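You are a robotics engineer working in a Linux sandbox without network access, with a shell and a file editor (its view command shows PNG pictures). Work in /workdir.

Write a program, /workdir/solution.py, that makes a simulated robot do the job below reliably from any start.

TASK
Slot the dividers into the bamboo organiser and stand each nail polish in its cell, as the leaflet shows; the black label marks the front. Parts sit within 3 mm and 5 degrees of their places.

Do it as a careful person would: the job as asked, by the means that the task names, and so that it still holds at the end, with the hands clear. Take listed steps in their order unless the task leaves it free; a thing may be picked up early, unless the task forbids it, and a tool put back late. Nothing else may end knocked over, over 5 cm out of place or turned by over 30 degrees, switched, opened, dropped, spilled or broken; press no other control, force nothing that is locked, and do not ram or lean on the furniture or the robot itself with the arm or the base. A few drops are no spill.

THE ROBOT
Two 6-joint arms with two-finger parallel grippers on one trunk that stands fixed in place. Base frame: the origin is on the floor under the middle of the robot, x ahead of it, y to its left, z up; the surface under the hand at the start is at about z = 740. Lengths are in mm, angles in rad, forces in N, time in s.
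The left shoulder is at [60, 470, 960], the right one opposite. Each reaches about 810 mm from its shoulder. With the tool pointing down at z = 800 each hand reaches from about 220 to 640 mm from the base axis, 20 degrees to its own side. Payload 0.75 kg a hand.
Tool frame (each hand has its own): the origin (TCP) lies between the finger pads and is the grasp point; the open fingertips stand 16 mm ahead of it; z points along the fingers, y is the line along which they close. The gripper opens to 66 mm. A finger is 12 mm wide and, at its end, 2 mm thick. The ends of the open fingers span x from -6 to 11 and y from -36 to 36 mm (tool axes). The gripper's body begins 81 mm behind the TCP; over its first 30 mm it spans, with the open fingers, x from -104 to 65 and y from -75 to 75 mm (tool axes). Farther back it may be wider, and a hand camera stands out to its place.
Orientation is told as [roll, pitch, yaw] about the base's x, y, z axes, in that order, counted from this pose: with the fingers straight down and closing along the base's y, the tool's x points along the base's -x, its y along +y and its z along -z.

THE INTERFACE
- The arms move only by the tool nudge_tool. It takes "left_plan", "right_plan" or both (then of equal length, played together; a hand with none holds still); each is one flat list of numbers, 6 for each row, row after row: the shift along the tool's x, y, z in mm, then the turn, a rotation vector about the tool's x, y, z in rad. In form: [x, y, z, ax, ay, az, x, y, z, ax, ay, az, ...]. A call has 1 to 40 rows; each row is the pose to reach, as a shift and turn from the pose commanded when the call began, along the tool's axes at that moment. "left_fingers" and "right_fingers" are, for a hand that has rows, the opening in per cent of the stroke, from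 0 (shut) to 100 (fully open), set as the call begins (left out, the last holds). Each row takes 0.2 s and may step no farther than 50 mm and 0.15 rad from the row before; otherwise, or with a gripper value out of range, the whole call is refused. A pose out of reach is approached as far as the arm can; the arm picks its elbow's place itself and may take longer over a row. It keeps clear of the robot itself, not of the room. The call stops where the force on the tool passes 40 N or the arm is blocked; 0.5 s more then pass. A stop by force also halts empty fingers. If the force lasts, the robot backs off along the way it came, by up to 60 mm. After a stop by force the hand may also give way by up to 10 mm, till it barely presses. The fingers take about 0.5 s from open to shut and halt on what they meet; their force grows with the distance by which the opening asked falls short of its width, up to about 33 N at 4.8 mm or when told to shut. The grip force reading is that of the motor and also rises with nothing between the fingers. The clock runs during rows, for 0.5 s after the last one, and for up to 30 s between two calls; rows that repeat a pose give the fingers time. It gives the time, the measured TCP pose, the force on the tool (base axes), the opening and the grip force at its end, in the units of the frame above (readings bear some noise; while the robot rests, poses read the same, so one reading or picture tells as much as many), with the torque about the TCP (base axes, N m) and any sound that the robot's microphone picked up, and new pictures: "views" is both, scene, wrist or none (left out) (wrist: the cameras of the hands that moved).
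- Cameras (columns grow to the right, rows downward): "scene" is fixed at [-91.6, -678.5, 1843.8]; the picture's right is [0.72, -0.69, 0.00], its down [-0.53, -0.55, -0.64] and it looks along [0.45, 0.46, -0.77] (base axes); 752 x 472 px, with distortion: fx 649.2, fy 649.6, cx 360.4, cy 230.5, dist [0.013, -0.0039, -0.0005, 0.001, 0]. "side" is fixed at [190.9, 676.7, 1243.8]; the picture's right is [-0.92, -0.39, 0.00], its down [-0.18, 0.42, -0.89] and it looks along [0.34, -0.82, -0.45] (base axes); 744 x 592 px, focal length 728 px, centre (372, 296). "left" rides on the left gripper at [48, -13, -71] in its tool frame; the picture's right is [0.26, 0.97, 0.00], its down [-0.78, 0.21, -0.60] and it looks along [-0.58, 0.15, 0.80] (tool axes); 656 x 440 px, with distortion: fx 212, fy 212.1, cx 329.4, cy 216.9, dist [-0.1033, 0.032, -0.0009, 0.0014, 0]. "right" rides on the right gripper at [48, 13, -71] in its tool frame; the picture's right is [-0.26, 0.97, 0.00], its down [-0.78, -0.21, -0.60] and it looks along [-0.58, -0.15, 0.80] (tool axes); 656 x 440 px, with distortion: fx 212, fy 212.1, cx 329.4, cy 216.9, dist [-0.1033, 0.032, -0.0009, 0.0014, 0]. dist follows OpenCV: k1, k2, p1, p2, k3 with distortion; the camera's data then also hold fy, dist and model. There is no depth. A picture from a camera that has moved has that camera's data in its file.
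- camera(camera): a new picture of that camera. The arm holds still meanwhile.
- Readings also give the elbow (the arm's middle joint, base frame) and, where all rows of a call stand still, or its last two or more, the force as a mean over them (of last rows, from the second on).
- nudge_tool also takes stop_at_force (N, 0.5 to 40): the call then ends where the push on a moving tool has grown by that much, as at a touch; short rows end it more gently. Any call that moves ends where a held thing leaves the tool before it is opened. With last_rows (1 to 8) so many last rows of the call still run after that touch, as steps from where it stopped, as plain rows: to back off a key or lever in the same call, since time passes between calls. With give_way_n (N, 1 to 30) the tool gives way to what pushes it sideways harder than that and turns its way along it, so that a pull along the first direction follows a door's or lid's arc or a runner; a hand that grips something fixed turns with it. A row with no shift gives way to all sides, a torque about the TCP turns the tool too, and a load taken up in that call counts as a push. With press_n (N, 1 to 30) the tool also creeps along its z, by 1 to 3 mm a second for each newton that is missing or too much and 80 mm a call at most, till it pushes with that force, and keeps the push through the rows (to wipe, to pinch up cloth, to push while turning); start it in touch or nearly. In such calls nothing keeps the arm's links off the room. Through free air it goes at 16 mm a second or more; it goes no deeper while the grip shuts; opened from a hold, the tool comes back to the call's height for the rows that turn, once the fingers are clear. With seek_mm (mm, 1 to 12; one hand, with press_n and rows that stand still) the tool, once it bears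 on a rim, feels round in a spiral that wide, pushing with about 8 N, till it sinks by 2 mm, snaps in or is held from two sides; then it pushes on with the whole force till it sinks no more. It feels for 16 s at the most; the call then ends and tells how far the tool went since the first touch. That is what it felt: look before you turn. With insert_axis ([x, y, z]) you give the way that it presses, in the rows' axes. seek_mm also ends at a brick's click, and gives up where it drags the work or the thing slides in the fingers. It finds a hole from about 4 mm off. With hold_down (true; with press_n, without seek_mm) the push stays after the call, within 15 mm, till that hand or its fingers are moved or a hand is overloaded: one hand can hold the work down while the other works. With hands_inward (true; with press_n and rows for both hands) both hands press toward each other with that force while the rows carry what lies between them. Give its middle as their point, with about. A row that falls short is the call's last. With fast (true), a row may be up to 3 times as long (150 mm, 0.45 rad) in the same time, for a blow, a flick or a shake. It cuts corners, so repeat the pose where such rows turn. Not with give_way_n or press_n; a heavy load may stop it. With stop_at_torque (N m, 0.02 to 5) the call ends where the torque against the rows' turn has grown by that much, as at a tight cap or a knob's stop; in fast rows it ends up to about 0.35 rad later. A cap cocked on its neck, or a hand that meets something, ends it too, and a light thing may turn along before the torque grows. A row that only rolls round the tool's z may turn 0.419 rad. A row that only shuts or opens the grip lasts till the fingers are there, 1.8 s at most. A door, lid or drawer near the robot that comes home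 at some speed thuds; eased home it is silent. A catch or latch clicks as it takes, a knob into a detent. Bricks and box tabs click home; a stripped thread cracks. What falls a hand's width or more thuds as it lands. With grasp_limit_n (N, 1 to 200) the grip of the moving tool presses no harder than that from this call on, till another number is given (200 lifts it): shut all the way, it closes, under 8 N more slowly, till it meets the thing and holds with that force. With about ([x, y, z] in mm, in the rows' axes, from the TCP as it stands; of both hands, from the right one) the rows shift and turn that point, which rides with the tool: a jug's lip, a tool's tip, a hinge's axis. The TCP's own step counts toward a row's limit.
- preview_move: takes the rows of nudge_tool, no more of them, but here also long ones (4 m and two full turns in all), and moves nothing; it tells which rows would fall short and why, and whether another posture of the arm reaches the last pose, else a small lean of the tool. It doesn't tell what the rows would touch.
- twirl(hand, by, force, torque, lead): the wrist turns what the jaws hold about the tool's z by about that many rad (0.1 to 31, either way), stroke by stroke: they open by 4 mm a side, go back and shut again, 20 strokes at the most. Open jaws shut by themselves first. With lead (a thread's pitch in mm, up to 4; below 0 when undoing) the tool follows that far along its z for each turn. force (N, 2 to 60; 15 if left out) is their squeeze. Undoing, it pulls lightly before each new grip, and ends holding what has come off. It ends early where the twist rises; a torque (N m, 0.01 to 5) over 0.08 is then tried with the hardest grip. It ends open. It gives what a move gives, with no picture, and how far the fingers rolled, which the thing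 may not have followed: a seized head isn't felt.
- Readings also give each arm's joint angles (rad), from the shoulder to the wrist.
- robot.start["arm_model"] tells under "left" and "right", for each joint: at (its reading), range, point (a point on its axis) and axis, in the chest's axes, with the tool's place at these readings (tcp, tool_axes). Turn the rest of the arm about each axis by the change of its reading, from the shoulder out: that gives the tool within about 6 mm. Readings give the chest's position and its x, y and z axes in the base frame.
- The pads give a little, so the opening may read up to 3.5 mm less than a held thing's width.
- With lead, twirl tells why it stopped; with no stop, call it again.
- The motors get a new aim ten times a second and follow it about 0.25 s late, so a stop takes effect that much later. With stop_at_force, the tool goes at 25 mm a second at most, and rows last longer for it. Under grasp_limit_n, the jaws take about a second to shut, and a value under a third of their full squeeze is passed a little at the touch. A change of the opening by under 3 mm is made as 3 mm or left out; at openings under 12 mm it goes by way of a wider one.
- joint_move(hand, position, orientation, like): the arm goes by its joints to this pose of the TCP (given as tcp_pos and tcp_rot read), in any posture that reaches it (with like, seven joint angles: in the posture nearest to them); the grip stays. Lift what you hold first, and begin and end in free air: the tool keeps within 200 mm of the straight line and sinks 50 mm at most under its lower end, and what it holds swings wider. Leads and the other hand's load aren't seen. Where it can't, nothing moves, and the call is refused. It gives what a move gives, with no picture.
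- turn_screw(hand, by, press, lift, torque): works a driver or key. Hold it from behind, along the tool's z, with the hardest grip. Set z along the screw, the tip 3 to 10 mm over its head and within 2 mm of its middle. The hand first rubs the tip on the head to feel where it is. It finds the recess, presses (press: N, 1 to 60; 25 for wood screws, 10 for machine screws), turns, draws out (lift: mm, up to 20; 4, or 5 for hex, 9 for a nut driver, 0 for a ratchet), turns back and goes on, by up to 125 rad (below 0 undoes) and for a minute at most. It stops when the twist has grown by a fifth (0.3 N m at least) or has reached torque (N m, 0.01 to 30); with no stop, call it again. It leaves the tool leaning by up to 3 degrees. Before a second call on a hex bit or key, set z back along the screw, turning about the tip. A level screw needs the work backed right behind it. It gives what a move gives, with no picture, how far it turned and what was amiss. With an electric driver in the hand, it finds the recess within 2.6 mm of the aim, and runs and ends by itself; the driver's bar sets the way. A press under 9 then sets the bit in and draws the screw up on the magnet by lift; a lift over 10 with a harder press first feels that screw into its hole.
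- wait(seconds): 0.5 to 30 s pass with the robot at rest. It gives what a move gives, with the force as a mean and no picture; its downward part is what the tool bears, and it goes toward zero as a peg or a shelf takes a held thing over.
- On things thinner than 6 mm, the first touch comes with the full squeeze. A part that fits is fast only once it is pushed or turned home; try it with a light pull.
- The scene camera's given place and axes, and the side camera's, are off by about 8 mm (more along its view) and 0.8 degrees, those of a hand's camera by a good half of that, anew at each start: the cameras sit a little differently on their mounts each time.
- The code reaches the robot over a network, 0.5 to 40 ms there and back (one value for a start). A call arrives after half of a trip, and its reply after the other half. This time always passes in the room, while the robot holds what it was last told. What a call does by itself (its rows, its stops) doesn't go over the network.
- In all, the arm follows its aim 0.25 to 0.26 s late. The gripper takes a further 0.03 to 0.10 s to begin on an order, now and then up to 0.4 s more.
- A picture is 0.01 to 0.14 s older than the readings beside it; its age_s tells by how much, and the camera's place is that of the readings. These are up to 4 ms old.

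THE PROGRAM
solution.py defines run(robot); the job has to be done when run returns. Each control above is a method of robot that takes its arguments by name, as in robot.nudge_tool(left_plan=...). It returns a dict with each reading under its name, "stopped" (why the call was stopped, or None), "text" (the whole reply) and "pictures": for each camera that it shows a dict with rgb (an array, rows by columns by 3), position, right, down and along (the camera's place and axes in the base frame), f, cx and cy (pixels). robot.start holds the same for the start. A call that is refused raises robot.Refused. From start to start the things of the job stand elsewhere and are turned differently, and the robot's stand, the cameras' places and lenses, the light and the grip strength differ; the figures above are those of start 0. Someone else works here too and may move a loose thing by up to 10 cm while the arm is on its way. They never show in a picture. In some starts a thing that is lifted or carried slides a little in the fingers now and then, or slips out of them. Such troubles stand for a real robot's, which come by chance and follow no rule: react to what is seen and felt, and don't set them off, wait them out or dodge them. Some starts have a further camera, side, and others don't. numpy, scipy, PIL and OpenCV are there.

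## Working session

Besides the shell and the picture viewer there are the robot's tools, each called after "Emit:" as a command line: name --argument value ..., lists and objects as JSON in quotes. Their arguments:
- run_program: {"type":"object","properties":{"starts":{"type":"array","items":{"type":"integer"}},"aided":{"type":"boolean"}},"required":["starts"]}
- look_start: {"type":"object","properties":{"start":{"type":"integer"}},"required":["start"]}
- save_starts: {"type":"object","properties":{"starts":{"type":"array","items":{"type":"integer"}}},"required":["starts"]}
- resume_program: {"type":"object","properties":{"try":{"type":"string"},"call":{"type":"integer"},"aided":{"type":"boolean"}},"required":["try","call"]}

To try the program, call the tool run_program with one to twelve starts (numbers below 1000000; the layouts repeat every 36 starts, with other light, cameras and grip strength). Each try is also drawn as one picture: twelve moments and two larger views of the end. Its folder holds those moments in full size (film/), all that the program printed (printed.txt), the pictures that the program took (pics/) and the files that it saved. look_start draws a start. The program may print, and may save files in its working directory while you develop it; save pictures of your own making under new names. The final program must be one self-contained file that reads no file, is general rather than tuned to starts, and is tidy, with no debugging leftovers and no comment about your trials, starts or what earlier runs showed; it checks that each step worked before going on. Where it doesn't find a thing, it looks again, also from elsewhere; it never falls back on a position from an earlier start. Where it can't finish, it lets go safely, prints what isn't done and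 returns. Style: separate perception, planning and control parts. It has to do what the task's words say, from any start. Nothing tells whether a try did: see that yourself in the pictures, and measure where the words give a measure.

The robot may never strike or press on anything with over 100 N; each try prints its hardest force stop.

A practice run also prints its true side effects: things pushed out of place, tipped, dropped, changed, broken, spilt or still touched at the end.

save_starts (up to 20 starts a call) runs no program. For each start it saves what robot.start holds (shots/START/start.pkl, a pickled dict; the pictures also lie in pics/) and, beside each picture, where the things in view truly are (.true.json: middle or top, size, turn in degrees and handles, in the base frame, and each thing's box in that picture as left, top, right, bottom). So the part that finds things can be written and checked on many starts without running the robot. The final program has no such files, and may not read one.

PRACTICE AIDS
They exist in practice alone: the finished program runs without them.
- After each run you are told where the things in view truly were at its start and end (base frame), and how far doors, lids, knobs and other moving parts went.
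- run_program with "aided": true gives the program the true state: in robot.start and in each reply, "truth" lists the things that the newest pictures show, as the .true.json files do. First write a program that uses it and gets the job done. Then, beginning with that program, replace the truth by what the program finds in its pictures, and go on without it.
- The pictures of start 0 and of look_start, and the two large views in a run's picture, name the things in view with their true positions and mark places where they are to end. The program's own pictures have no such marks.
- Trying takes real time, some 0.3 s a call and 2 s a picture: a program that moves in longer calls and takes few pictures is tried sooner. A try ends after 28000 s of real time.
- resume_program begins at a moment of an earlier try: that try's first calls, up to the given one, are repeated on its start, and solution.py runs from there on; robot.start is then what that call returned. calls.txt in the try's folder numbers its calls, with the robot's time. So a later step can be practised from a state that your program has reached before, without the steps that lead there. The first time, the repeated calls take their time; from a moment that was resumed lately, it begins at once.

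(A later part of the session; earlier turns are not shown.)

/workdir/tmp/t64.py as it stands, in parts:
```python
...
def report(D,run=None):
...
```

Emit:
run_program --starts '[228,229,230,231,232,233,234,235,236,237,238,239]'

```text
start 228: the program ran to its end; ended at 749 s after 424 calls; force stops 0; side effects: none; picture: runs/052_start228/film.png
truly, at the start (base frame, mm): long divider middle [547.0, 325.0, 765.0], turned 4.0 degrees; long divider middle [552.0, 260.0, 765.0], turned 4.0 degrees; long divider middle [557.0, 194.0, 765.0], turned 4.0 degrees; short divider middle [544.0, 358.0, 765.0], turned 4.0 degrees; short divider middle [549.0, 293.0, 765.0], turned 4.0 degrees; short divider middle [555.0, 227.0, 765.0], turned 4.0 degrees; short divider middle [560.0, 161.0, 765.0], turned 4.0 degrees; nail polish bottle middle [592.0, -337.0, 784.0], turned -90.0 degrees; nail polish bottle middle [528.0, -263.0, 784.0], turned -90.0 degrees; nail polish bottle middle [464.0, -337.0, 784.0], turned -90.0 degrees; nail polish bottle middle [656.0, -263.0, 784.0], turned -90.0 degrees; nail polish bottle middle [464.0, -263.0, 784.0], turned -90.0 degrees; nail polish bottle middle [528.0, -337.0, 784.0], turned -90.0 degrees; nail polish bottle middle [592.0, -263.0, 784.0], turned -90.0 degrees; divider tray middle [552.0, 260.0, 749.0], turned -86.0 degrees; bamboo organiser middle [540.0, -40.0, 763.0], turned -90.0 degrees
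truly, at the end (base frame, mm): long divider middle [484.0, -38.0, 766.0], turned -90.0 degrees; long divider middle [535.0, -38.0, 766.0], turned -90.0 degrees; long divider middle [586.0, -37.0, 766.0], turned -90.0 degrees; short divider middle [535.0, -114.0, 766.0], turned 0.0 degrees; short divider middle [534.0, -63.0, 766.0], turned 0.0 degrees; short divider middle [535.0, -13.0, 766.0], turned 0.0 degrees; short divider middle [534.0, 39.0, 766.0], turned 0.0 degrees; nail polish bottle middle [609.0, 65.0, 785.0], turned -86.0 degrees; nail polish bottle middle [611.0, 14.0, 785.0], turned -87.0 degrees; nail polish bottle middle [611.0, -38.0, 785.0], turned -90.0 degrees; nail polish bottle middle [612.0, -88.0, 785.0], turned -90.0 degrees; nail polish bottle middle [612.0, -139.0, 785.0], turned -90.0 degrees; nail polish bottle middle [509.0, 14.0, 785.0], turned -90.0 degrees; nail polish bottle middle [510.0, -89.0, 785.0], turned -90.0 degrees; white tray middle [560.0, -300.0, 745.0], turned -90.0 degrees; divider tray middle [552.0, 261.0, 749.0], turned -86.0 degrees

start 229: the program ran to its end; ended at 851 s after 488 calls; force stops 0; side effects: none; picture: runs/052_start229/film.png
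truly, at the start (base frame, mm): long divider middle [603.0, 319.0, 765.0], turned 1.0 degrees; long divider middle [603.0, 253.0, 765.0], turned 1.0 degrees; long divider middle [604.0, 187.0, 765.0], turned 1.0 degrees; short divider middle [602.0, 352.0, 765.0], turned 1.0 degrees; short divider middle [603.0, 286.0, 765.0], turned 1.0 degrees; short divider middle [604.0, 220.0, 765.0], turned 1.0 degrees; short divider middle [604.0, 154.0, 765.0], turned 1.0 degrees; nail polish bottle middle [642.0, -337.0, 784.0], turned -90.0 degrees; nail polish bottle middle [578.0, -263.0, 784.0], turned -90.0 degrees; nail polish bottle middle [514.0, -337.0, 784.0], turned -90.0 degrees; nail polish bottle middle [706.0, -263.0, 784.0], turned -90.0 degrees; nail polish bottle middle [514.0, -263.0, 784.0], turned -90.0 degrees; nail polish bottle middle [578.0, -337.0, 784.0], turned -90.0 degrees; nail polish bottle middle [642.0, -263.0, 784.0], turned -90.0 degrees
truly, at the end (base frame, mm): long divider middle [535.0, -40.0, 766.0], turned -89.0 degrees; long divider middle [586.0, -40.0, 766.0], turned -89.0 degrees; long divider middle [637.0, -39.0, 766.0], turned -89.0 degrees; short divider middle [587.0, -116.0, 766.0], turned 1.0 degrees; short divider middle [586.0, -65.0, 766.0], turned 1.0 degrees; short divider middle [585.0, -14.0, 766.0], turned 1.0 degrees; short divider middle [585.0, 37.0, 766.0], turned 1.0 degrees; nail polish bottle middle [661.0, 62.0, 785.0], turned -90.0 degrees; nail polish bottle middle [662.0, 12.0, 785.0], turned -90.0 degrees; nail polish bottle middle [662.0, -38.0, 785.0], turned -93.0 degrees; nail polish bottle middle [663.0, -89.0, 785.0], turned -90.0 degrees; nail polish bottle middle [664.0, -140.0, 785.0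], turned -89.0 degrees; nail polish bottle middle [560.0, 11.0, 785.0], turned 116.0 degrees; nail polish bottle middle [562.0, -91.0, 785.0], turned -90.0 degrees; white tray middle [610.0, -300.0, 745.0], turned -90.0 degrees; divider tray middle [603.0, 253.0, 749.0], turned -89.0 degrees

start 230: the program ran to its end; ended at 758 s after 433 calls; force stops 0; side effects: none; picture: runs/052_start230/film.png
truly, at the start (base frame, mm): long divider middle [565.0, 321.0, 765.0], turned 0.0 degrees; long divider middle [565.0, 255.0, 765.0], turned 0.0 degrees; long divider middle [565.0, 189.0, 765.0], turned 0.0 degrees; short divider middle [565.0, 354.0, 765.0], turned 0.0 degrees; short divider middle [565.0, 288.0, 765.0], turned 0.0 degrees; short divider middle [565.0, 222.0, 765.0], turned 0.0 degrees; short divider middle [565.0, 156.0, 765.0], turned 0.0 degrees; nail polish bottle middle [592.0, -337.0, 784.0], turned -90.0 degrees; nail polish bottle middle [528.0, -263.0, 784.0], turned -90.0 degrees; nail polish bottle middle [464.0, -337.0, 784.0], turned -90.0 degrees; nail polish bottle middle [656.0, -263.0, 784.0], turned -90.0 degrees; nail polish bottle middle [464.0, -263.0, 784.0], turned -90.0 degrees; nail polish bottle middle [528.0, -337.0, 784.0], turned -90.0 degrees; nail polish bottle middle [592.0, -263.0, 784.0], turned -90.0 degrees; bamboo organiser middle [540.0, -40.0, 763.0], turned -90.0 degrees; white tray middle [560.0, -300.0, 745.0], turned -90.0 degrees
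truly, at the end (base frame, mm): long divider middle [485.0, -37.0, 766.0], turned -90.0 degrees; long divider middle [536.0, -37.0, 766.0], turned -90.0 degrees; long divider middle [587.0, -37.0, 766.0], turned -90.0 degrees; short divider middle [537.0, -113.0, 766.0], turned 0.0 degrees; short divider middle [536.0, -62.0, 766.0], turned 0.0 degrees; short divider middle [536.0, -11.0, 766.0], turned 0.0 degrees; short divider middle [536.0, 40.0, 766.0], turned 0.0 degrees; nail polish bottle middle [612.0, 65.0, 785.0], turned -90.0 degrees; nail polish bottle middle [613.0, 14.0, 785.0], turned -90.0 degrees; nail polish bottle middle [613.0, -37.0, 785.0], turned -90.0 degrees; nail polish bottle middle [613.0, -87.0, 785.0], turned -91.0 degrees; nail polish bottle middle [613.0, -139.0, 785.0], turned -90.0 degrees; nail polish bottle middle [510.0, 15.0, 785.0], turned -91.0 degrees; nail polish bottle middle [510.0, -87.0, 785.0], turned -89.0 degrees; white tray middle [560.0, -300.0, 745.0], turned -90.0 degrees; divider tray middle [565.0, 256.0, 749.0], turned -90.0 degrees

start 231: the program ran to its end; ended at 791 s after 443 calls; force stops 0; side effects: none; picture: runs/052_start231/film.png
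truly, at the start (base frame, mm): long divider middle [612.0, 375.0, 765.0], turned 0.0 degrees; long divider middle [611.0, 309.0, 765.0], turned 0.0 degrees; long divider middle [611.0, 243.0, 765.0], turned 0.0 degrees; short divider middle [612.0, 408.0, 765.0], turned 0.0 degrees; short divider middle [611.0, 342.0, 765.0], turned 0.0 degrees; short divider middle [611.0, 276.0, 765.0], turned 0.0 degrees; short divider middle [611.0, 210.0, 765.0], turned 0.0 degrees; nail polish bottle middle [642.0, -287.0, 784.0], turned -90.0 degrees; nail polish bottle middle [578.0, -213.0, 784.0], turned -90.0 degrees; nail polish bottle middle [514.0, -287.0, 784.0], turned -90.0 degrees; nail polish bottle middle [706.0, -213.0, 784.0], turned -90.0 degrees; nail polish bottle middle [514.0, -213.0, 784.0], turned -90.0 degrees; nail polish bottle middle [578.0, -287.0, 784.0], turned -90.0 degrees; nail polish bottle middle [642.0, -213.0, 784.0], turned -90.0 degrees; divider tray middle [611.0, 309.0, 749.0], turned -90.0 degrees; bamboo organiser middle [590.0, 10.0, 763.0], turned -90.0 degrees
truly, at the end (base frame, mm): long divider middle [535.0, 8.0, 766.0], turned -90.0 degrees; long divider middle [586.0, 8.0, 766.0], turned -90.0 degrees; long divider middle [637.0, 8.0, 766.0], turned -90.0 degrees; short divider middle [587.0, -69.0, 766.0], turned 0.0 degrees; short divider middle [585.0, -17.0, 766.0], turned 0.0 degrees; short divider middle [586.0, 34.0, 766.0], turned 0.0 degrees; short divider middle [585.0, 85.0, 766.0], turned 0.0 degrees; nail polish bottle middle [660.0, 110.0, 785.0], turned -89.0 degrees; nail polish bottle middle [661.0, 60.0, 785.0], turned -89.0 degrees; nail polish bottle middle [662.0, 10.0, 785.0], turned -89.0 degrees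; nail polish bottle middle [661.0, -43.0, 785.0], turned -90.0 degrees; nail polish bottle middle [664.0, -93.0, 785.0], turned -90.0 degrees; nail polish bottle middle [559.0, 60.0, 785.0], turned -89.0 degrees; nail polish bottle middle [561.0, -42.0, 785.0], turned -90.0 degrees; divider tray middle [611.0, 310.0, 749.0], turned -90.0 degrees; white tray middle [610.0, -250.0, 745.0], turned -90.0 degrees

start 232: the program ran to its end; ended at 825 s after 472 calls; force stops 0; side effects: none; picture: runs/052_start232/film.png
truly, at the start (base frame, mm): long divider middle [605.0, 328.0, 765.0], turned 2.0 degrees; long divider middle [608.0, 262.0, 765.0], turned 2.0 degrees; long divider middle [611.0, 196.0, 765.0], turned 2.0 degrees; short divider middle [604.0, 361.0, 765.0], turned 2.0 degrees; short divider middle [607.0, 295.0, 765.0], turned 2.0 degrees; short divider middle [609.0, 229.0, 765.0], turned 2.0 degrees; short divider middle [612.0, 163.0, 765.0], turned 2.0 degrees; nail polish bottle middle [642.0, -337.0, 784.0], turned -90.0 degrees; nail polish bottle middle [578.0, -263.0, 784.0], turned -90.0 degrees; nail polish bottle middle [514.0, -337.0, 784.0], turned -90.0 degrees; nail polish bottle middle [706.0, -263.0, 784.0], turned -90.0 degrees; nail polish bottle middle [514.0, -263.0, 784.0], turned -90.0 degrees; nail polish bottle middle [578.0, -337.0, 784.0], turned -90.0 degrees; nail polish bottle middle [642.0, -263.0, 784.0], turned -90.0 degrees
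truly, at the end (base frame, mm): long divider middle [536.0, -36.0, 766.0], turned -89.0 degrees; long divider middle [587.0, -35.0, 766.0], turned -89.0 degrees; long divider middle [638.0, -35.0, 766.0], turned -89.0 degrees; short divider middle [588.0, -112.0, 766.0], turned 1.0 degrees; short divider middle [588.0, -61.0, 766.0], turned 1.0 degrees; short divider middle [587.0, -10.0, 766.0], turned 1.0 degrees; short divider middle [586.0, 41.0, 766.0], turned 0.0 degrees; nail polish bottle middle [661.0, 66.0, 785.0], turned -90.0 degrees; nail polish bottle middle [663.0, 15.0, 785.0], turned -89.0 degrees; nail polish bottle middle [663.0, -35.0, 785.0], turned -90.0 degrees; nail polish bottle middle [663.0, -86.0, 785.0], turned -89.0 degrees; nail polish bottle middle [665.0, -136.0, 785.0], turned -86.0 degrees; nail polish bottle middle [561.0, 15.0, 785.0], turned -90.0 degrees; nail polish bottle middle [562.0, -87.0, 785.0], turned -85.0 degrees; white tray middle [610.0, -300.0, 745.0], turned -90.0 degrees; divider tray middle [608.0, 262.0, 749.0], turned -88.0 degrees

start 233: the program ran to its end; ended at 760 s after 453 calls; force stops 0; side effects: none; picture: runs/052_start233/film.png
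truly, at the start (base frame, mm): long divider middle [555.0, 271.0, 765.0], turned -1.0 degrees; long divider middle [554.0, 205.0, 765.0], turned -1.0 degrees; long divider middle [553.0, 139.0, 765.0], turned -1.0 degrees; short divider middle [556.0, 304.0, 765.0], turned -1.0 degrees; short divider middle [555.0, 238.0, 765.0], turned -1.0 degrees; short divider middle [554.0, 172.0, 765.0], turned -1.0 degrees; short divider middle [553.0, 106.0, 765.0], turned -1.0 degrees; nail polish bottle middle [592.0, -387.0, 784.0], turned -90.0 degrees; nail polish bottle middle [528.0, -313.0, 784.0], turned -90.0 degrees; nail polish bottle middle [464.0, -387.0, 784.0], turned -90.0 degrees; nail polish bottle middle [656.0, -313.0, 784.0], turned -90.0 degrees; nail polish bottle middle [464.0, -313.0, 784.0], turned -90.0 degrees; nail polish bottle middle [528.0, -387.0, 784.0], turned -90.0 degrees; nail polish bottle middle [592.0, -313.0, 784.0], turned -90.0 degrees; bamboo organiser middle [540.0, -90.0, 763.0], turned -90.0 degrees; white tray middle [560.0, -350.0, 745.0], turned -90.0 degrees
truly, at the end (base frame, mm): long divider middle [484.0, -92.0, 766.0], turned -89.0 degrees; long divider middle [535.0, -91.0, 766.0], turned -89.0 degrees; long divider middle [586.0, -91.0, 766.0], turned -89.0 degrees; short divider middle [537.0, -168.0, 766.0], turned 1.0 degrees; short divider middle [535.0, -116.0, 766.0], turned 1.0 degrees; short divider middle [535.0, -65.0, 766.0], turned 1.0 degrees; short divider middle [534.0, -14.0, 766.0], turned 1.0 degrees; nail polish bottle middle [611.0, 12.0, 785.0], turned -89.0 degrees; nail polish bottle middle [611.0, -39.0, 785.0], turned -90.0 degrees; nail polish bottle middle [611.0, -90.0, 785.0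], turned -92.0 degrees; nail polish bottle middle [612.0, -140.0, 785.0], turned -89.0 degrees; nail polish bottle middle [613.0, -191.0, 785.0], turned -90.0 degrees; nail polish bottle middle [510.0, -40.0, 785.0], turned -91.0 degrees; nail polish bottle middle [511.0, -142.0, 785.0], turned -90.0 degrees; white tray middle [560.0, -350.0, 745.0], turned -90.0 degrees; divider tray middle [554.0, 206.0, 749.0], turned -91.0 degrees

start 234: the program ran to its end; ended at 772 s after 460 calls; force stops 0; side effects: none; picture: runs/052_start234/film.png
truly, at the start (base frame, mm): long divider middle [564.0, 381.0, 765.0], turned -4.0 degrees; long divider middle [559.0, 315.0, 765.0], turned -4.0 degrees; long divider middle [554.0, 249.0, 765.0], turned -4.0 degrees; short divider middle [567.0, 414.0, 765.0], turned -4.0 degrees; short divider middle [562.0, 348.0, 765.0], turned -4.0 degrees; short divider middle [557.0, 282.0, 765.0], turned -4.0 degrees; short divider middle [552.0, 216.0, 765.0], turned -4.0 degrees; nail polish bottle middle [592.0, -287.0, 784.0], turned -90.0 degrees; nail polish bottle middle [528.0, -213.0, 784.0], turned -90.0 degrees; nail polish bottle middle [464.0, -287.0, 784.0], turned -90.0 degrees; nail polish bottle middle [656.0, -213.0, 784.0], turned -90.0 degrees; nail polish bottle middle [464.0, -213.0, 784.0], turned -90.0 degrees; nail polish bottle middle [528.0, -287.0, 784.0], turned -90.0 degrees; nail polish bottle middle [592.0, -213.0, 784.0], turned -90.0 degrees
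truly, at the end (base frame, mm): long divider middle [483.0, 12.0, 766.0], turned -90.0 degrees; long divider middle [534.0, 12.0, 766.0], turned -90.0 degrees; long divider middle [585.0, 12.0, 766.0], turned -90.0 degrees; short divider middle [535.0, -65.0, 766.0], turned 0.0 degrees; short divider middle [534.0, -14.0, 766.0], turned 0.0 degrees; short divider middle [534.0, 37.0, 766.0], turned 0.0 degrees; short divider middle [534.0, 88.0, 766.0], turned 0.0 degrees; nail polish bottle middle [611.0, 113.0, 785.0], turned -91.0 degrees; nail polish bottle middle [610.0, 62.0, 785.0], turned -90.0 degrees; nail polish bottle middle [611.0, 12.0, 785.0], turned -91.0 degrees; nail polish bottle middle [610.0, -39.0, 785.0], turned -90.0 degrees; nail polish bottle middle [610.0, -90.0, 785.0], turned -90.0 degrees; nail polish bottle middle [510.0, 63.0, 785.0], turned -90.0 degrees; nail polish bottle middle [509.0, -39.0, 785.0], turned -91.0 degrees; divider tray middle [559.0, 315.0, 749.0], turned -94.0 degrees; white tray middle [560.0, -250.0, 745.0], turned -90.0 degrees

start 235: the program ran to its end; ended at 739 s after 436 calls; force stops 0; side effects: none; picture: runs/052_start235/film.png
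truly, at the start (base frame, mm): long divider middle [558.0, 338.0, 765.0], turned -2.0 degrees; long divider middle [557.0, 272.0, 765.0], turned -2.0 degrees; long divider middle [555.0, 206.0, 765.0], turned -2.0 degrees; short divider middle [559.0, 371.0, 765.0], turned -2.0 degrees; short divider middle [557.0, 305.0, 765.0], turned -2.0 degrees; short divider middle [556.0, 239.0, 765.0], turned -2.0 degrees; short divider middle [554.0, 173.0, 765.0], turned -2.0 degrees; nail polish bottle middle [592.0, -337.0, 784.0], turned -90.0 degrees; nail polish bottle middle [528.0, -263.0, 784.0], turned -90.0 degrees; nail polish bottle middle [464.0, -337.0, 784.0], turned -90.0 degrees; nail polish bottle middle [656.0, -263.0, 784.0], turned -90.0 degrees; nail polish bottle middle [464.0, -263.0, 784.0], turned -90.0 degrees; nail polish bottle middle [528.0, -337.0, 784.0], turned -90.0 degrees; nail polish bottle middle [592.0, -263.0, 784.0], turned -90.0 degrees; bamboo organiser middle [540.0, -40.0, 763.0], turned -90.0 degrees; white tray middle [560.0, -300.0, 745.0], turned -90.0 degrees
truly, at the end (base frame, mm): long divider middle [486.0, -37.0, 766.0], turned -90.0 degrees; long divider middle [537.0, -37.0, 766.0], turned -90.0 degrees; long divider middle [588.0, -37.0, 766.0], turned -90.0 degrees; short divider middle [537.0, -114.0, 766.0], turned 0.0 degrees; short divider middle [537.0, -62.0, 766.0], turned 0.0 degrees; short divider middle [537.0, -11.0, 766.0], turned 0.0 degrees; short divider middle [537.0, 40.0, 766.0], turned 0.0 degrees; nail polish bottle middle [613.0, 65.0, 785.0], turned -90.0 degrees; nail polish bottle middle [613.0, 14.0, 785.0], turned -90.0 degrees; nail polish bottle middle [614.0, -37.0, 785.0],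 turned -90.0 degrees; nail polish bottle middle [613.0, -87.0, 785.0], turned -90.0 degrees; nail polish bottle middle [613.0, -139.0, 785.0], turned -91.0 degrees; nail polish bottle middle [513.0, 15.0, 785.0], turned -91.0 degrees; nail polish bottle middle [511.0, -87.0, 785.0], turned -90.0 degrees; white tray middle [560.0, -300.0, 745.0], turned -90.0 degrees; divider tray middle [557.0, 274.0, 749.0], turned -92.0 degrees

start 236: the program ran to its end; ended at 740 s after 434 calls; force stops 0; side effects: none; picture: runs/052_start236/film.png
truly, at the start (base frame, mm): long divider middle [552.0, 371.0, 765.0], turned -1.0 degrees; long divider middle [551.0, 305.0, 765.0], turned -1.0 degrees; long divider middle [551.0, 239.0, 765.0], turned -1.0 degrees; short divider middle [553.0, 404.0, 765.0], turned -1.0 degrees; short divider middle [552.0, 338.0, 765.0], turned -1.0 degrees; short divider middle [551.0, 272.0, 765.0], turned -1.0 degrees; short divider middle [550.0, 206.0, 765.0], turned -1.0 degrees; nail polish bottle middle [592.0, -287.0, 784.0], turned -90.0 degrees; nail polish bottle middle [528.0, -213.0, 784.0], turned -90.0 degrees; nail polish bottle middle [464.0, -287.0, 784.0], turned -90.0 degrees; nail polish bottle middle [656.0, -213.0, 784.0], turned -90.0 degrees; nail polish bottle middle [464.0, -213.0, 784.0], turned -90.0 degrees; nail polish bottle middle [528.0, -287.0, 784.0], turned -90.0 degrees; nail polish bottle middle [592.0, -213.0, 784.0], turned -90.0 degrees; divider tray middle [551.0, 305.0, 749.0], turned -91.0 degrees; bamboo organiser middle [540.0, 10.0, 763.0], turned -90.0 degrees
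truly, at the end (base frame, mm): long divider middle [484.0, 9.0, 766.0], turned -89.0 degrees; long divider middle [535.0, 10.0, 766.0], turned -89.0 degrees; long divider middle [586.0, 10.0, 766.0], turned -89.0 degrees; short divider middle [536.0, -67.0, 766.0], turned 1.0 degrees; short divider middle [535.0, -16.0, 766.0], turned 1.0 degrees; short divider middle [535.0, 36.0, 766.0], turned 1.0 degrees; short divider middle [533.0, 86.0, 766.0], turned 1.0 degrees; nail polish bottle middle [610.0, 112.0, 785.0], turned -90.0 degrees; nail polish bottle middle [610.0, 61.0, 785.0], turned -89.0 degrees; nail polish bottle middle [611.0, 11.0, 785.0], turned -90.0 degrees; nail polish bottle middle [612.0, -39.0, 785.0], turned -84.0 degrees; nail polish bottle middle [612.0, -91.0, 785.0], turned -89.0 degrees; nail polish bottle middle [509.0, 62.0, 785.0], turned -90.0 degrees; nail polish bottle middle [510.0, -41.0, 785.0], turned -93.0 degrees; divider tray middle [551.0, 305.0, 749.0], turned -91.0 degrees; white tray middle [560.0, -250.0, 745.0], turned -90.0 degrees

start 237: the program ran to its end; ended at 786 s after 447 calls; force stops 0; side effects: none; picture: runs/052_start237/film.png
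truly, at the start (base frame, mm): long divider middle [560.0, 325.0, 765.0], turned 1.0 degrees; long divider middle [561.0, 259.0, 765.0], turned 1.0 degrees; long divider middle [563.0, 193.0, 765.0], turned 1.0 degrees; short divider middle [560.0, 358.0, 765.0], turned 1.0 degrees; short divider middle [561.0, 292.0, 765.0], turned 1.0 degrees; short divider middle [562.0, 226.0, 765.0], turned 1.0 degrees; short divider middle [563.0, 160.0, 765.0], turned 1.0 degrees; nail polish bottle middle [592.0, -337.0, 784.0], turned -90.0 degrees; nail polish bottle middle [528.0, -263.0, 784.0], turned -90.0 degrees; nail polish bottle middle [464.0, -337.0, 784.0], turned -90.0 degrees; nail polish bottle middle [656.0, -263.0, 784.0], turned -90.0 degrees; nail polish bottle middle [464.0, -263.0, 784.0], turned -90.0 degrees; nail polish bottle middle [528.0, -337.0, 784.0], turned -90.0 degrees; nail polish bottle middle [592.0, -263.0, 784.0], turned -90.0 degrees; divider tray middle [561.0, 259.0, 749.0], turned -89.0 degrees; bamboo organiser middle [540.0, -40.0, 763.0], turned -90.0 degrees
truly, at the end (base frame, mm): long divider middle [485.0, -38.0, 766.0], turned -90.0 degrees; long divider middle [536.0, -38.0, 766.0], turned -90.0 degrees; long divider middle [586.0, -38.0, 766.0], turned -90.0 degrees; short divider middle [536.0, -115.0, 766.0], turned 0.0 degrees; short divider middle [535.0, -64.0, 766.0], turned 0.0 degrees; short divider middle [536.0, -13.0, 766.0], turned 0.0 degrees; short divider middle [535.0, 39.0, 766.0], turned 0.0 degrees; nail polish bottle middle [612.0, 64.0, 785.0], turned -89.0 degrees; nail polish bottle middle [611.0, 12.0, 785.0], turned -89.0 degrees; nail polish bottle middle [611.0, -38.0, 785.0], turned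 -89.0 degrees; nail polish bottle middle [611.0, -88.0, 785.0], turned -89.0 degrees; nail polish bottle middle [612.0, -141.0, 785.0], turned -89.0 degrees; nail polish bottle middle [510.0, 13.0, 785.0], turned -90.0 degrees; nail polish bottle middle [510.0, -89.0, 785.0], turned -90.0 degrees; white tray middle [560.0, -300.0, 745.0], turned -90.0 degrees; divider tray middle [561.0, 259.0, 749.0], turned -89.0 degrees

start 238: the program ran to its end; ended at 750 s after 443 calls; force stops 0; side effects: none; picture: runs/052_start238/film.png
truly, at the start (base frame, mm): long divider middle [548.0, 333.0, 765.0], turned 8.0 degrees; long divider middle [557.0, 267.0, 765.0], turned 8.0 degrees; long divider middle [565.0, 202.0, 765.0], turned 8.0 degrees; short divider middle [543.0, 366.0, 765.0], turned 8.0 degrees; short divider middle [552.0, 300.0, 765.0], turned 8.0 degrees; short divider middle [561.0, 235.0, 765.0], turned 8.0 degrees; short divider middle [570.0, 169.0, 765.0], turned 8.0 degrees; nail polish bottle middle [592.0, -337.0, 784.0], turned -90.0 degrees; nail polish bottle middle [528.0, -263.0, 784.0], turned -90.0 degrees; nail polish bottle middle [464.0, -337.0, 784.0], turned -90.0 degrees; nail polish bottle middle [656.0, -263.0, 784.0], turned -90.0 degrees; nail polish bottle middle [464.0, -263.0, 784.0], turned -90.0 degrees; nail polish bottle middle [528.0, -337.0, 784.0], turned -90.0 degrees; nail polish bottle middle [592.0, -263.0, 784.0], turned -90.0 degrees; divider tray middle [557.0, 267.0, 749.0], turned -82.0 degrees; bamboo organiser middle [540.0, -40.0, 763.0], turned -90.0 degrees
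truly, at the end (base frame, mm): long divider middle [484.0, -37.0, 766.0], turned -90.0 degrees; long divider middle [535.0, -37.0, 766.0], turned -90.0 degrees; long divider middle [586.0, -37.0, 766.0], turned -90.0 degrees; short divider middle [535.0, -113.0, 766.0], turned 0.0 degrees; short divider middle [535.0, -62.0, 766.0], turned 0.0 degrees; short divider middle [536.0, -11.0, 766.0], turned 0.0 degrees; short divider middle [535.0, 40.0, 766.0], turned 0.0 degrees; nail polish bottle middle [610.0, 65.0, 785.0], turned -94.0 degrees; nail polish bottle middle [611.0, 14.0, 785.0], turned -89.0 degrees; nail polish bottle middle [612.0, -36.0, 785.0], turned -89.0 degrees; nail polish bottle middle [612.0, -87.0, 785.0], turned -89.0 degrees; nail polish bottle middle [612.0, -138.0, 785.0], turned -89.0 degrees; nail polish bottle middle [510.0, 13.0, 785.0], turned -89.0 degrees; nail polish bottle middle [509.0, -87.0, 785.0], turned -89.0 degrees; divider tray middle [556.0, 269.0, 749.0], turned -82.0 degrees; white tray middle [560.0, -300.0, 745.0], turned -90.0 degrees

start 239: the program ran to its end; ended at 912 s after 506 calls; force stops 0; side effects: none; picture: runs/052_start239/film.png
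truly, at the start (base frame, mm): long divider middle [601.0, 337.0, 765.0], turned 3.0 degrees; long divider middle [604.0, 271.0, 765.0], turned 3.0 degrees; long divider middle [607.0, 205.0, 765.0], turned 3.0 degrees; short divider middle [599.0, 370.0, 765.0], turned 3.0 degrees; short divider middle [603.0, 304.0, 765.0], turned 3.0 degrees; short divider middle [606.0, 238.0, 765.0], turned 3.0 degrees; short divider middle [609.0, 173.0, 765.0], turned 3.0 degrees; nail polish bottle middle [642.0, -337.0, 784.0], turned -90.0 degrees; nail polish bottle middle [578.0, -263.0, 784.0], turned -90.0 degrees; nail polish bottle middle [514.0, -337.0, 784.0], turned -90.0 degrees; nail polish bottle middle [706.0, -263.0, 784.0], turned -90.0 degrees; nail polish bottle middle [514.0, -263.0, 784.0], turned -90.0 degrees; nail polish bottle middle [578.0, -337.0, 784.0], turned -90.0 degrees; nail polish bottle middle [642.0, -263.0, 784.0], turned -90.0 degrees; divider tray middle [604.0, 271.0, 749.0], turned -87.0 degrees; bamboo organiser middle [590.0, -40.0, 763.0], turned -90.0 degrees
truly, at the end (base frame, mm): long divider middle [534.0, -38.0, 766.0], turned -90.0 degrees; long divider middle [585.0, -38.0, 766.0], turned -90.0 degrees; long divider middle [636.0, -38.0, 766.0], turned -90.0 degrees; short divider middle [585.0, -114.0, 766.0], turned 0.0 degrees; short divider middle [585.0, -63.0, 766.0], turned 0.0 degrees; short divider middle [585.0, -12.0, 766.0], turned 0.0 degrees; short divider middle [585.0, 39.0, 766.0], turned 0.0 degrees; nail polish bottle middle [661.0, 65.0, 785.0], turned -89.0 degrees; nail polish bottle middle [662.0, 14.0, 785.0], turned -85.0 degrees; nail polish bottle middle [661.0, -37.0, 785.0], turned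 -86.0 degrees; nail polish bottle middle [661.0, -88.0, 785.0], turned -89.0 degrees; nail polish bottle middle [662.0, -140.0, 785.0], turned -89.0 degrees; nail polish bottle middle [560.0, 14.0, 785.0], turned -104.0 degrees; nail polish bottle middle [559.0, -88.0, 785.0], turned -92.0 degrees; divider tray middle [604.0, 272.0, 749.0], turned -87.0 degrees; white tray middle [610.0, -300.0, 745.0], turned -90.0 degrees
```

```bash
cd /workdir && cat tmp/t64.py && for s in 228 229 230 231 232 233 234 235 236 237 238 239; do echo "== $s"; cat runs/052_start$s/printed.txt; done
```

```text
import warnings; warnings.simplefilter('ignore')
from t52 import *
D={160:"537,-36 588,-35 639,-35 589,-112 588,-61 588,-10 588,41 663,65 663,16 663,-34 663,-86 664,-136 561,15 561,-86",
161:"484,-92 536,-91 587,-91 537,-168 536,-116 535,-66 535,-15 612,11 611,-40 612,-91 613,-141 613,-192 510,-41 510,-142",
162:"485,8 537,8 587,9 537,-68 536,-17 536,34 536,85 612,110 613,58 613,8 612,-43 612,-93 511,60 511,-43",
163:"485,-39 536,-39 587,-38 537,-115 537,-64 536,-13 535,38 611,64 612,13 611,-38 612,-90 612,-141 509,13 511,-89",
164:"484,10 535,10 587,11 537,-66 536,-15 535,36 535,87 610,112 610,62 612,11 612,-41 612,-91 510,62 511,-40",
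165:"485,-38 536,-38 587,-38 536,-114 535,-63 535,-12 535,39 612,62 612,13 612,-39 612,-89 611,-140 510,12 509,-88",
170:"484,-139 536,-138 587,-138 537,-215 536,-164 535,-112 534,-62 610,-36 610,-87 611,-138 613,-189 613,-239 508,-88 510,-190",
172:"535,7 586,7 637,8 587,-69 586,-18 586,33 585,83 662,111 662,58 663,8 662,-44 664,-94 561,57 561,-44",
175:"487,-143 538,-142 589,-142 539,-219 538,-168 537,-117 537,-65 612,-40 613,-90 615,-141 615,-192 615,-244 512,-92 513,-192",
179:"484,61 535,62 586,62 536,-15 535,36 535,87 534,138 611,163 610,112 611,61 611,10 610,-41 509,112 508,10",
180:"486,-140 537,-140 588,-139 537,-216 537,-165 537,-114 537,-63 613,-38 612,-88 615,-139 613,-189 614,-242 512,-88 512,-191",
181:"534,-89 584,-89 636,-88 586,-166 585,-114 585,-63 583,-13 659,13 661,-38 661,-89 661,-140 662,-190 557,-38 559,-139"}
def report(D,run=None):
  A=[];E=[];F=[]
  for s,d in D.items():
    p=[tuple(map(float,q.split(','))) for q in d.split()]; e=offsets(p[:3],p[3:7],p[7:]); A.append(e); print(s,np.linalg.norm(e,axis=1))
    if run:
      rows=[(m[1],np.array(m[2].split(),float)[:2]) for m in (re.match(r'\s+error (\w+) [\d.-]+ \[(.*)\]',l) for l in open(glob.glob('/workdir/runs/%s_start%d/dbg.txt'%(run,s))[0])) if m]
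      E.append([r[1] for r in rows[-7:]]); F.append([[r[1] for r in rows[:-7] if r[0]==c][-1] for c in CELLS])
  A,E,F=map(np.array,(A,E,F))
  for n,x in(('true',A),('final est',E),('check est',F),('true-final',A-E),('true-check',A-F)) if run else [('true',A)]: print(n,x.mean((0,1)).round(2).tolist(),x.std((0,1)).round(2).tolist(),x.mean(0).round(1).tolist())
if __name__=='__main__': report(D,'039')
== 228
== 229
== 230
== 231
== 232
== 233
== 234
== 235
== 236
== 237
== 238
== 239
```

```bash
cd /workdir/tmp && cat > t200.py <<'E'
from t64 import *
report({
228:"484,-38 535,-38 586,-37 535,-114 534,-63 535,-13 534,39 609,65 611,14 611,-38 612,-88 612,-139 509,14 510,-89",
229:"535,-40 586,-40 637,-39 587,-116 586,-65 585,-14 585,37 661,62 662,12 662,-38 663,-89 664,-140 560,11 562,-91",
230:"485,-37 536,-37 587,-37 537,-113 536,-62 536,-11 536,40 612,65 613,14 613,-37 613,-87 613,-139 510,15 510,-87",
231:"535,8 586,8 637,8 587,-69 585,-17 586,34 585,85 660,110 661,60 662,10 661,-43 664,-93 559,60 561,-42",
232:"536,-36 587,-35 638,-35 588,-112 588,-61 587,-10 586,41 661,66 663,15 663,-35 663,-86 665,-136 561,15 562,-87",
233:"484,-92 535,-91 586,-91 537,-168 535,-116 535,-65 534,-14 611,12 611,-39 611,-90 612,-140 613,-191 510,-40 511,-142",
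234:"483,12 534,12 585,12 535,-65 534,-14 534,37 534,88 611,113 610,62 611,12 610,-39 610,-90 510,63 509,-39",
235:"486,-37 537,-37 588,-37 537,-114 537,-62 537,-11 537,40 613,65 613,14 614,-37 613,-87 613,-139 513,15 511,-87",
236:"484,9 535,10 586,10 536,-67 535,-16 535,36 533,86 610,112 610,61 611,11 612,-39 612,-91 509,62 510,-41",
237:"485,-38 536,-38 586,-38 536,-115 535,-64 536,-13 535,39 612,64 611,12 611,-38 611,-88 612,-141 510,13 510,-89",
238:"484,-37 535,-37 586,-37 535,-113 535,-62 536,-11 535,40 610,65 611,14 612,-36 612,-87 612,-138 510,13 509,-87",
239:"534,-38 585,-38 636,-38 585,-114 585,-63 585,-12 585,39 661,65 662,14 661,-37 661,-88 662,-140 560,14 559,-88",
})
E
python t200.py
```

```text
228 [1.7 0.3 0.7 0.6 0.4 0.9 0.5]
229 [1.4 0.5 0.7 0.6 0.7 0.3 1. ]
230 [0.6 0.8 0.7 0.4 0.6 0.9 1.2]
231 [1.8 1.1 1.4 1.8 1.  1.4 1.1]
232 [2.  1.5 0.8 1.4 0.5 0.2 0.4]
233 [0.9 0.2 0.7 0.9 0.8 1.2 0.7]
234 [1.3 1.1 0.4 0.9 1.1 1.6 0.4]
235 [0.5 0.5 0.5 1.  0.5 1.7 1. ]
236 [0.9 1.  0.4 1.1 0.9 1.7 0.7]
237 [0.2 1.4 1.1 1.5 1.1 0.2 0.3]
238 [1.8 0.7 0.9 0.9 1.  1.4 0.9]
239 [0.9 0.9 0.9 0.9 0.6 0.9 0.9]
true [-0.15, 0.1] [0.7, 0.7] [[-0.5, -0.5], [-0.2, -0.4], [-0.2, 0.1], [-0.5, 0.4], [-0.0, 0.1], [0.4, 0.4], [-0.0, 0.4]]
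```

View /workdir/runs/052_start229/film.png

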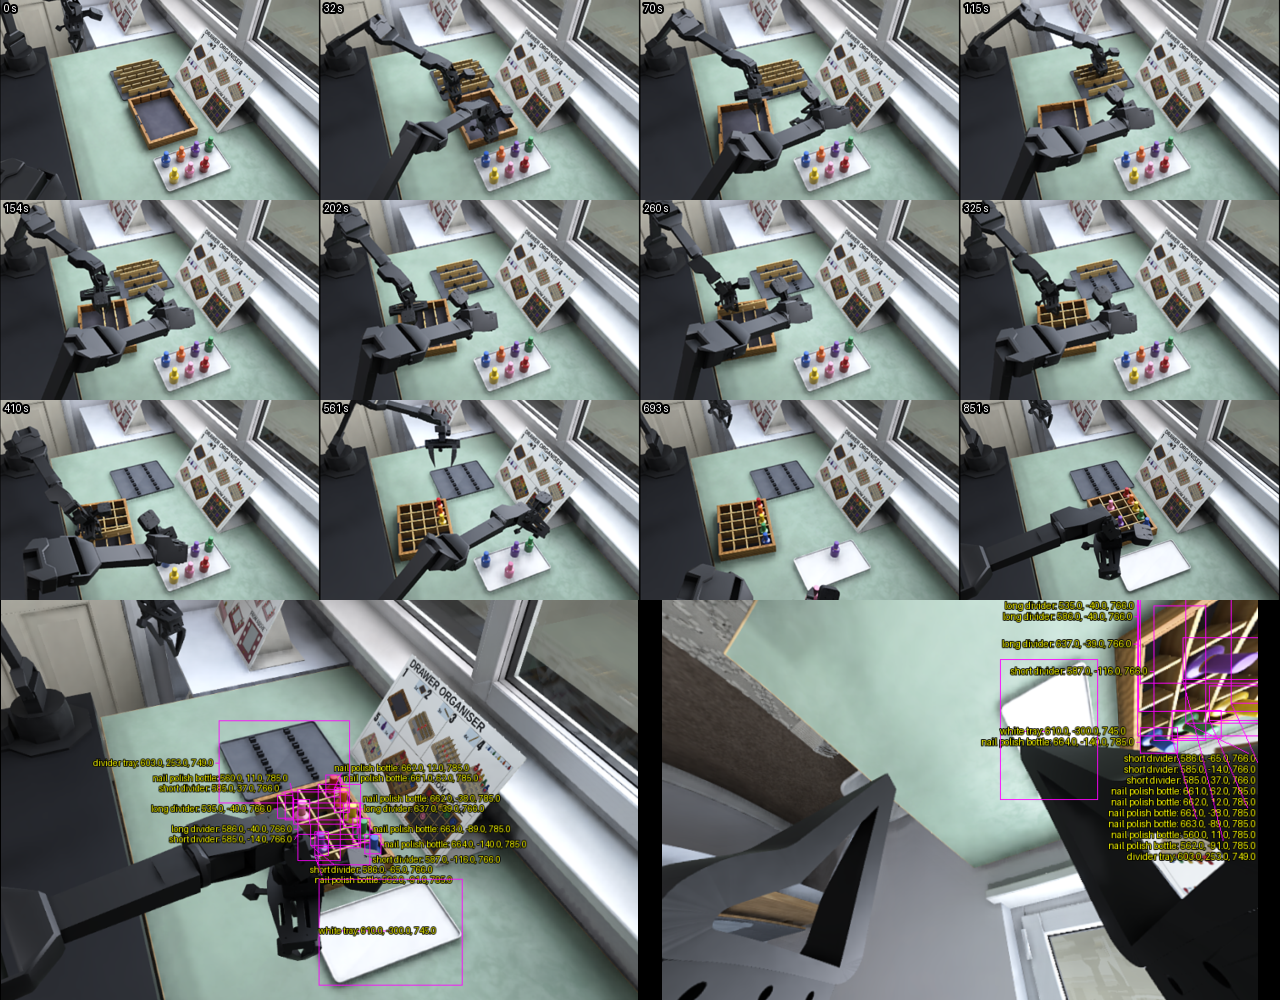

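View /workdir/runs/052_start239/film.png

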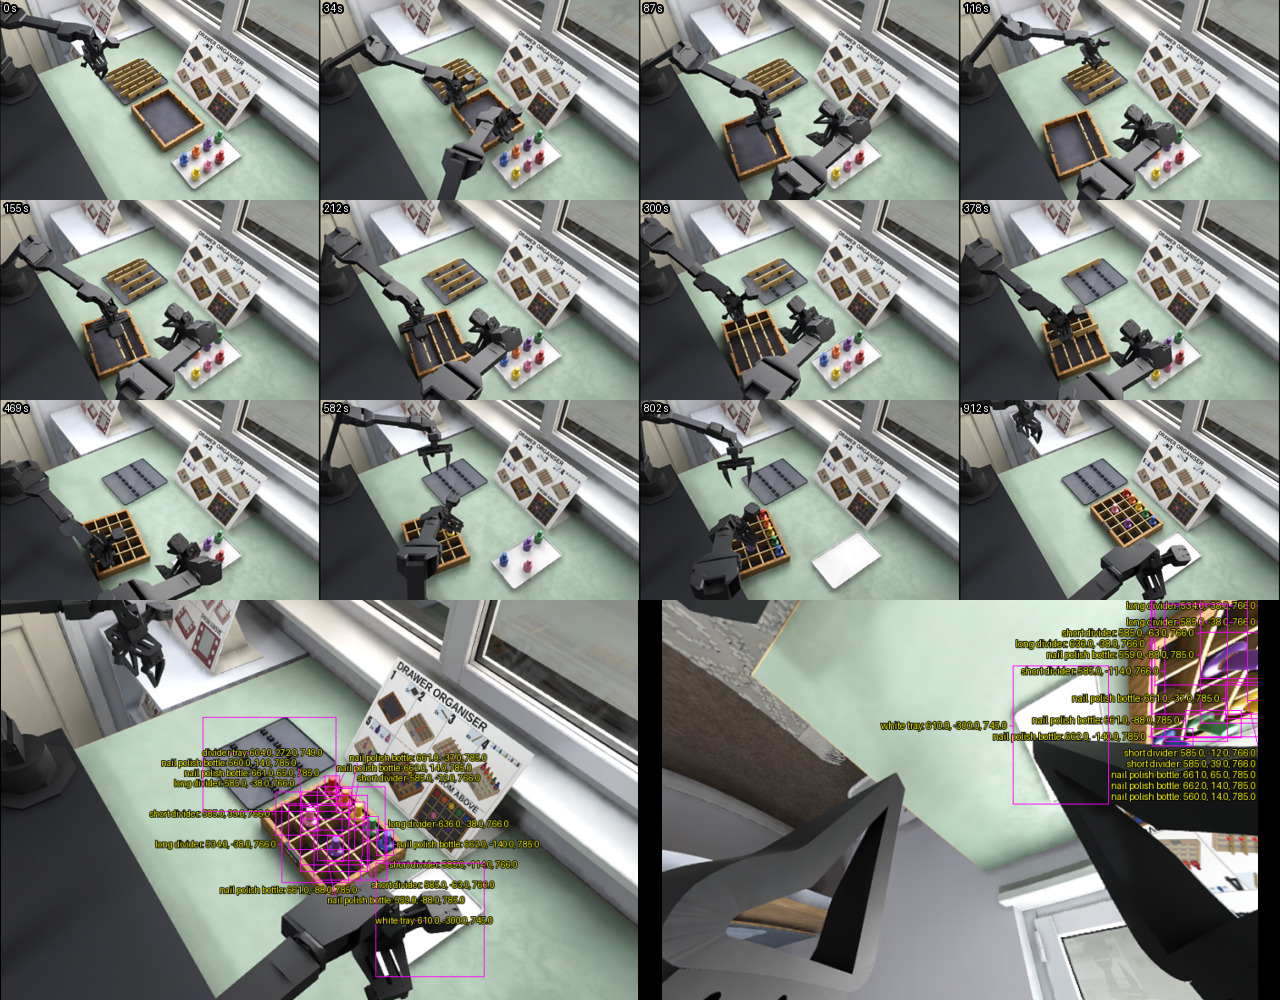

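```bash
cd /workdir && ls runs/052_start229 runs/052_start229/film; ls runs/052_start229/pics | wc -l; head -5 runs/052_start229/calls.txt; tail -5 runs/052_start229/calls.txt
```

```text
runs/052_start229:
calls.txt
film
film.png
pics
printed.txt
solution.py

runs/052_start229/film:
00_0s.png
01_32s.png
02_70s.png
03_115s.png
04_154s.png
05_202s.png
06_260s.png
07_325s.png
08_410s.png
09_561s.png
10_693s.png
11_851s.png
328
1 0.8 s joint_move
2 1.5 s joint_move
3 7.8 s nudge_tool
4 7.8 s camera
5 7.8 s camera
484 843.3 s nudge_tool
485 843.3 s camera
486 845.8 s nudge_tool
487 845.8 s camera
488 851.3 s nudge_tool
```

```bash
cd /workdir && ls runs/052_start229/pics | grep -v json | tail -62 | tr '\n' ' '; echo; sed -n 385,450p runs/052_start229/calls.txt | tr '\n' ';'; echo; cat tmp/mont.py
```

```text
305_right.png 310_left.png 314_left.png 315_right.png 328_left.png 329_right.png 331_right.png 334_right.png 339_left.png 342_left.png 343_right.png 350_left.png 351_right.png 354_right.png 356_right.png 361_left.png 364_left.png 365_right.png 372_left.png 373_right.png 375_right.png 378_right.png 383_left.png 386_left.png 387_right.png 404_left.png 405_right.png 407_right.png 409_right.png 418_right.png 420_right.png 423_right.png 425_right.png 427_right.png 429_right.png 431_right.png 433_right.png 440_left.png 441_right.png 448_right.png 450_right.png 456_left.png 459_left.png 460_right.png 482_left.png 483_right.png 486_right.png 488_right.png 493_left.png 496_left.png 497_right.png 510_left.png 511_right.png 514_left.png 515_right.png 517_left.png 518_right.png 525_left.png 526_right.png 530_right.png 532_right.png 534_right.png 
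385 667.3 s nudge_tool;386 667.3 s camera;387 674.7 s nudge_tool;388 674.7 s camera;389 676.9 s nudge_tool;390 676.9 s camera;391 678.5 s nudge_tool;392 679.8 s nudge_tool;393 681.3 s nudge_tool;394 693.0 s nudge_tool;395 695.9 s nudge_tool;396 695.9 s camera;397 695.9 s camera;398 699.0 s nudge_tool;399 701.2 s nudge_tool;400 702.5 s nudge_tool;401 705.0 s nudge_tool;402 713.8 s nudge_tool;403 714.9 s nudge_tool;404 714.9 s camera;405 717.1 s nudge_tool;406 717.1 s camera;407 718.7 s nudge_tool;408 720.0 s nudge_tool;409 721.6 s nudge_tool;410 730.2 s nudge_tool;411 730.2 s camera;412 731.8 s nudge_tool;413 733.1 s nudge_tool;414 733.1 s camera;415 733.1 s camera;416 735.2 s nudge_tool;417 736.9 s nudge_tool;418 738.2 s nudge_tool;419 739.5 s nudge_tool;420 741.0 s nudge_tool;421 742.2 s nudge_tool;422 743.5 s nudge_tool;423 744.8 s nudge_tool;424 745.9 s nudge_tool;425 747.2 s nudge_tool;426 748.6 s nudge_tool;427 749.7 s nudge_tool;428 751.0 s nudge_tool;429 752.3 s nudge_tool;430 753.5 s nudge_tool;431 754.6 s nudge_tool;432 755.9 s nudge_tool;433 757.2 s nudge_tool;434 758.5 s nudge_tool;435 759.9 s nudge_tool;436 762.4 s nudge_tool;437 762.4 s camera;438 762.4 s camera;439 768.7 s nudge_tool;440 768.7 s camera;441 771.0 s nudge_tool;442 771.0 s camera;443 772.5 s nudge_tool;444 773.9 s nudge_tool;445 775.4 s nudge_tool;446 781.9 s nudge_tool;447 781.9 s camera;448 783.4 s nudge_tool;449 784.7 s nudge_tool;450 784.7 s camera;
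import sys, cv2, numpy as np, os
# usage: mont.py cols scale files...
cols=int(sys.argv[1]); sc=float(sys.argv[2]); fs=sys.argv[3:]
ims=[]
for f in fs:
    im=cv2.imread(f); im=cv2.resize(im,None,fx=sc,fy=sc,interpolation=cv2.INTER_CUBIC if sc>1 else cv2.INTER_AREA)
    cv2.putText(im,os.path.basename(f)[:-4],(5,18),0,0.6,(0,0,255),2); ims.append(im)
h=max(i.shape[0] for i in ims); w=max(i.shape[1] for i in ims)
ims=[cv2.copyMakeBorder(i,0,h-i.shape[0],0,w-i.shape[1],0) for i in ims]
while len(ims)%cols: ims.append(np.zeros_like(ims[0]))
cv2.imwrite('/workdir/tmp/a.png',np.vstack([np.hstack(ims[i:i+cols]) for i in range(0,len(ims),cols)]))
```

```bash
cd /workdir && for s in 228 229 230 231 232 233 234 235 236 237 238 239; do echo -n "$s: "; ls runs/052_start$s/pics | grep -v json | sed 's/^[0-9]*_//' | sort | uniq -c | tr '\n' ' '; echo; done
```

```text
228:      80 left.png      70 right.png       1 scene.png       1 side.png 
229:      81 left.png      81 right.png       1 scene.png       1 side.png 
230:      80 left.png      70 right.png       1 scene.png       1 side.png 
231:      83 left.png      78 right.png       1 scene.png       1 side.png 
232:      85 left.png      77 right.png       1 scene.png       1 side.png 
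233:      81 left.png      71 right.png       1 scene.png       1 side.png 
234:      82 left.png      73 right.png       1 scene.png       1 side.png 
235:      79 left.png      69 right.png       1 scene.png       1 side.png 
236:      83 left.png      73 right.png       1 scene.png       1 side.png 
237:      82 left.png      72 right.png       1 scene.png       1 side.png 
238:      80 left.png      70 right.png       1 scene.png       1 side.png 
239:      86 left.png      89 right.png       1 scene.png       1 side.png 
```

```bash
cd /workdir/runs/052_start229/pics && python ../../../tmp/mont.py 4 0.55 405_right.png 407_right.png 409_right.png 418_right.png 420_right.png 423_right.png 425_right.png 427_right.png 429_right.png 431_right.png 433_right.png 440_left.png 441_right.png 448_right.png 450_right.png 460_right.png && cp /workdir/tmp/a.png /workdir/tmp/m229.png; ls /workdir/runs/052_start239/pics | grep -v json | tail -75 | tr '\n' ' '
```

```text
294_right.png 302_left.png 303_right.png 305_right.png 307_right.png 312_left.png 315_left.png 316_right.png 324_left.png 325_right.png 327_right.png 329_right.png 334_left.png 337_left.png 338_right.png 346_left.png 347_right.png 349_right.png 351_right.png 356_left.png 359_left.png 360_right.png 368_left.png 369_right.png 371_right.png 373_right.png 378_left.png 381_left.png 382_right.png 390_left.png 391_right.png 393_right.png 395_right.png 404_right.png 406_right.png 408_right.png 411_right.png 413_right.png 415_right.png 417_right.png 419_right.png 421_right.png 423_right.png 429_left.png 430_right.png 436_right.png 438_right.png 443_left.png 446_left.png 447_right.png 467_left.png 468_right.png 470_right.png 472_right.png 477_left.png 481_left.png 482_right.png 504_left.png 505_right.png 507_right.png 509_right.png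 515_left.png 518_left.png 519_right.png 529_left.png 530_right.png 532_left.png 533_right.png 535_left.png 536_right.png 544_left.png 545_right.png 549_right.png 551_right.png 553_right.png 
```

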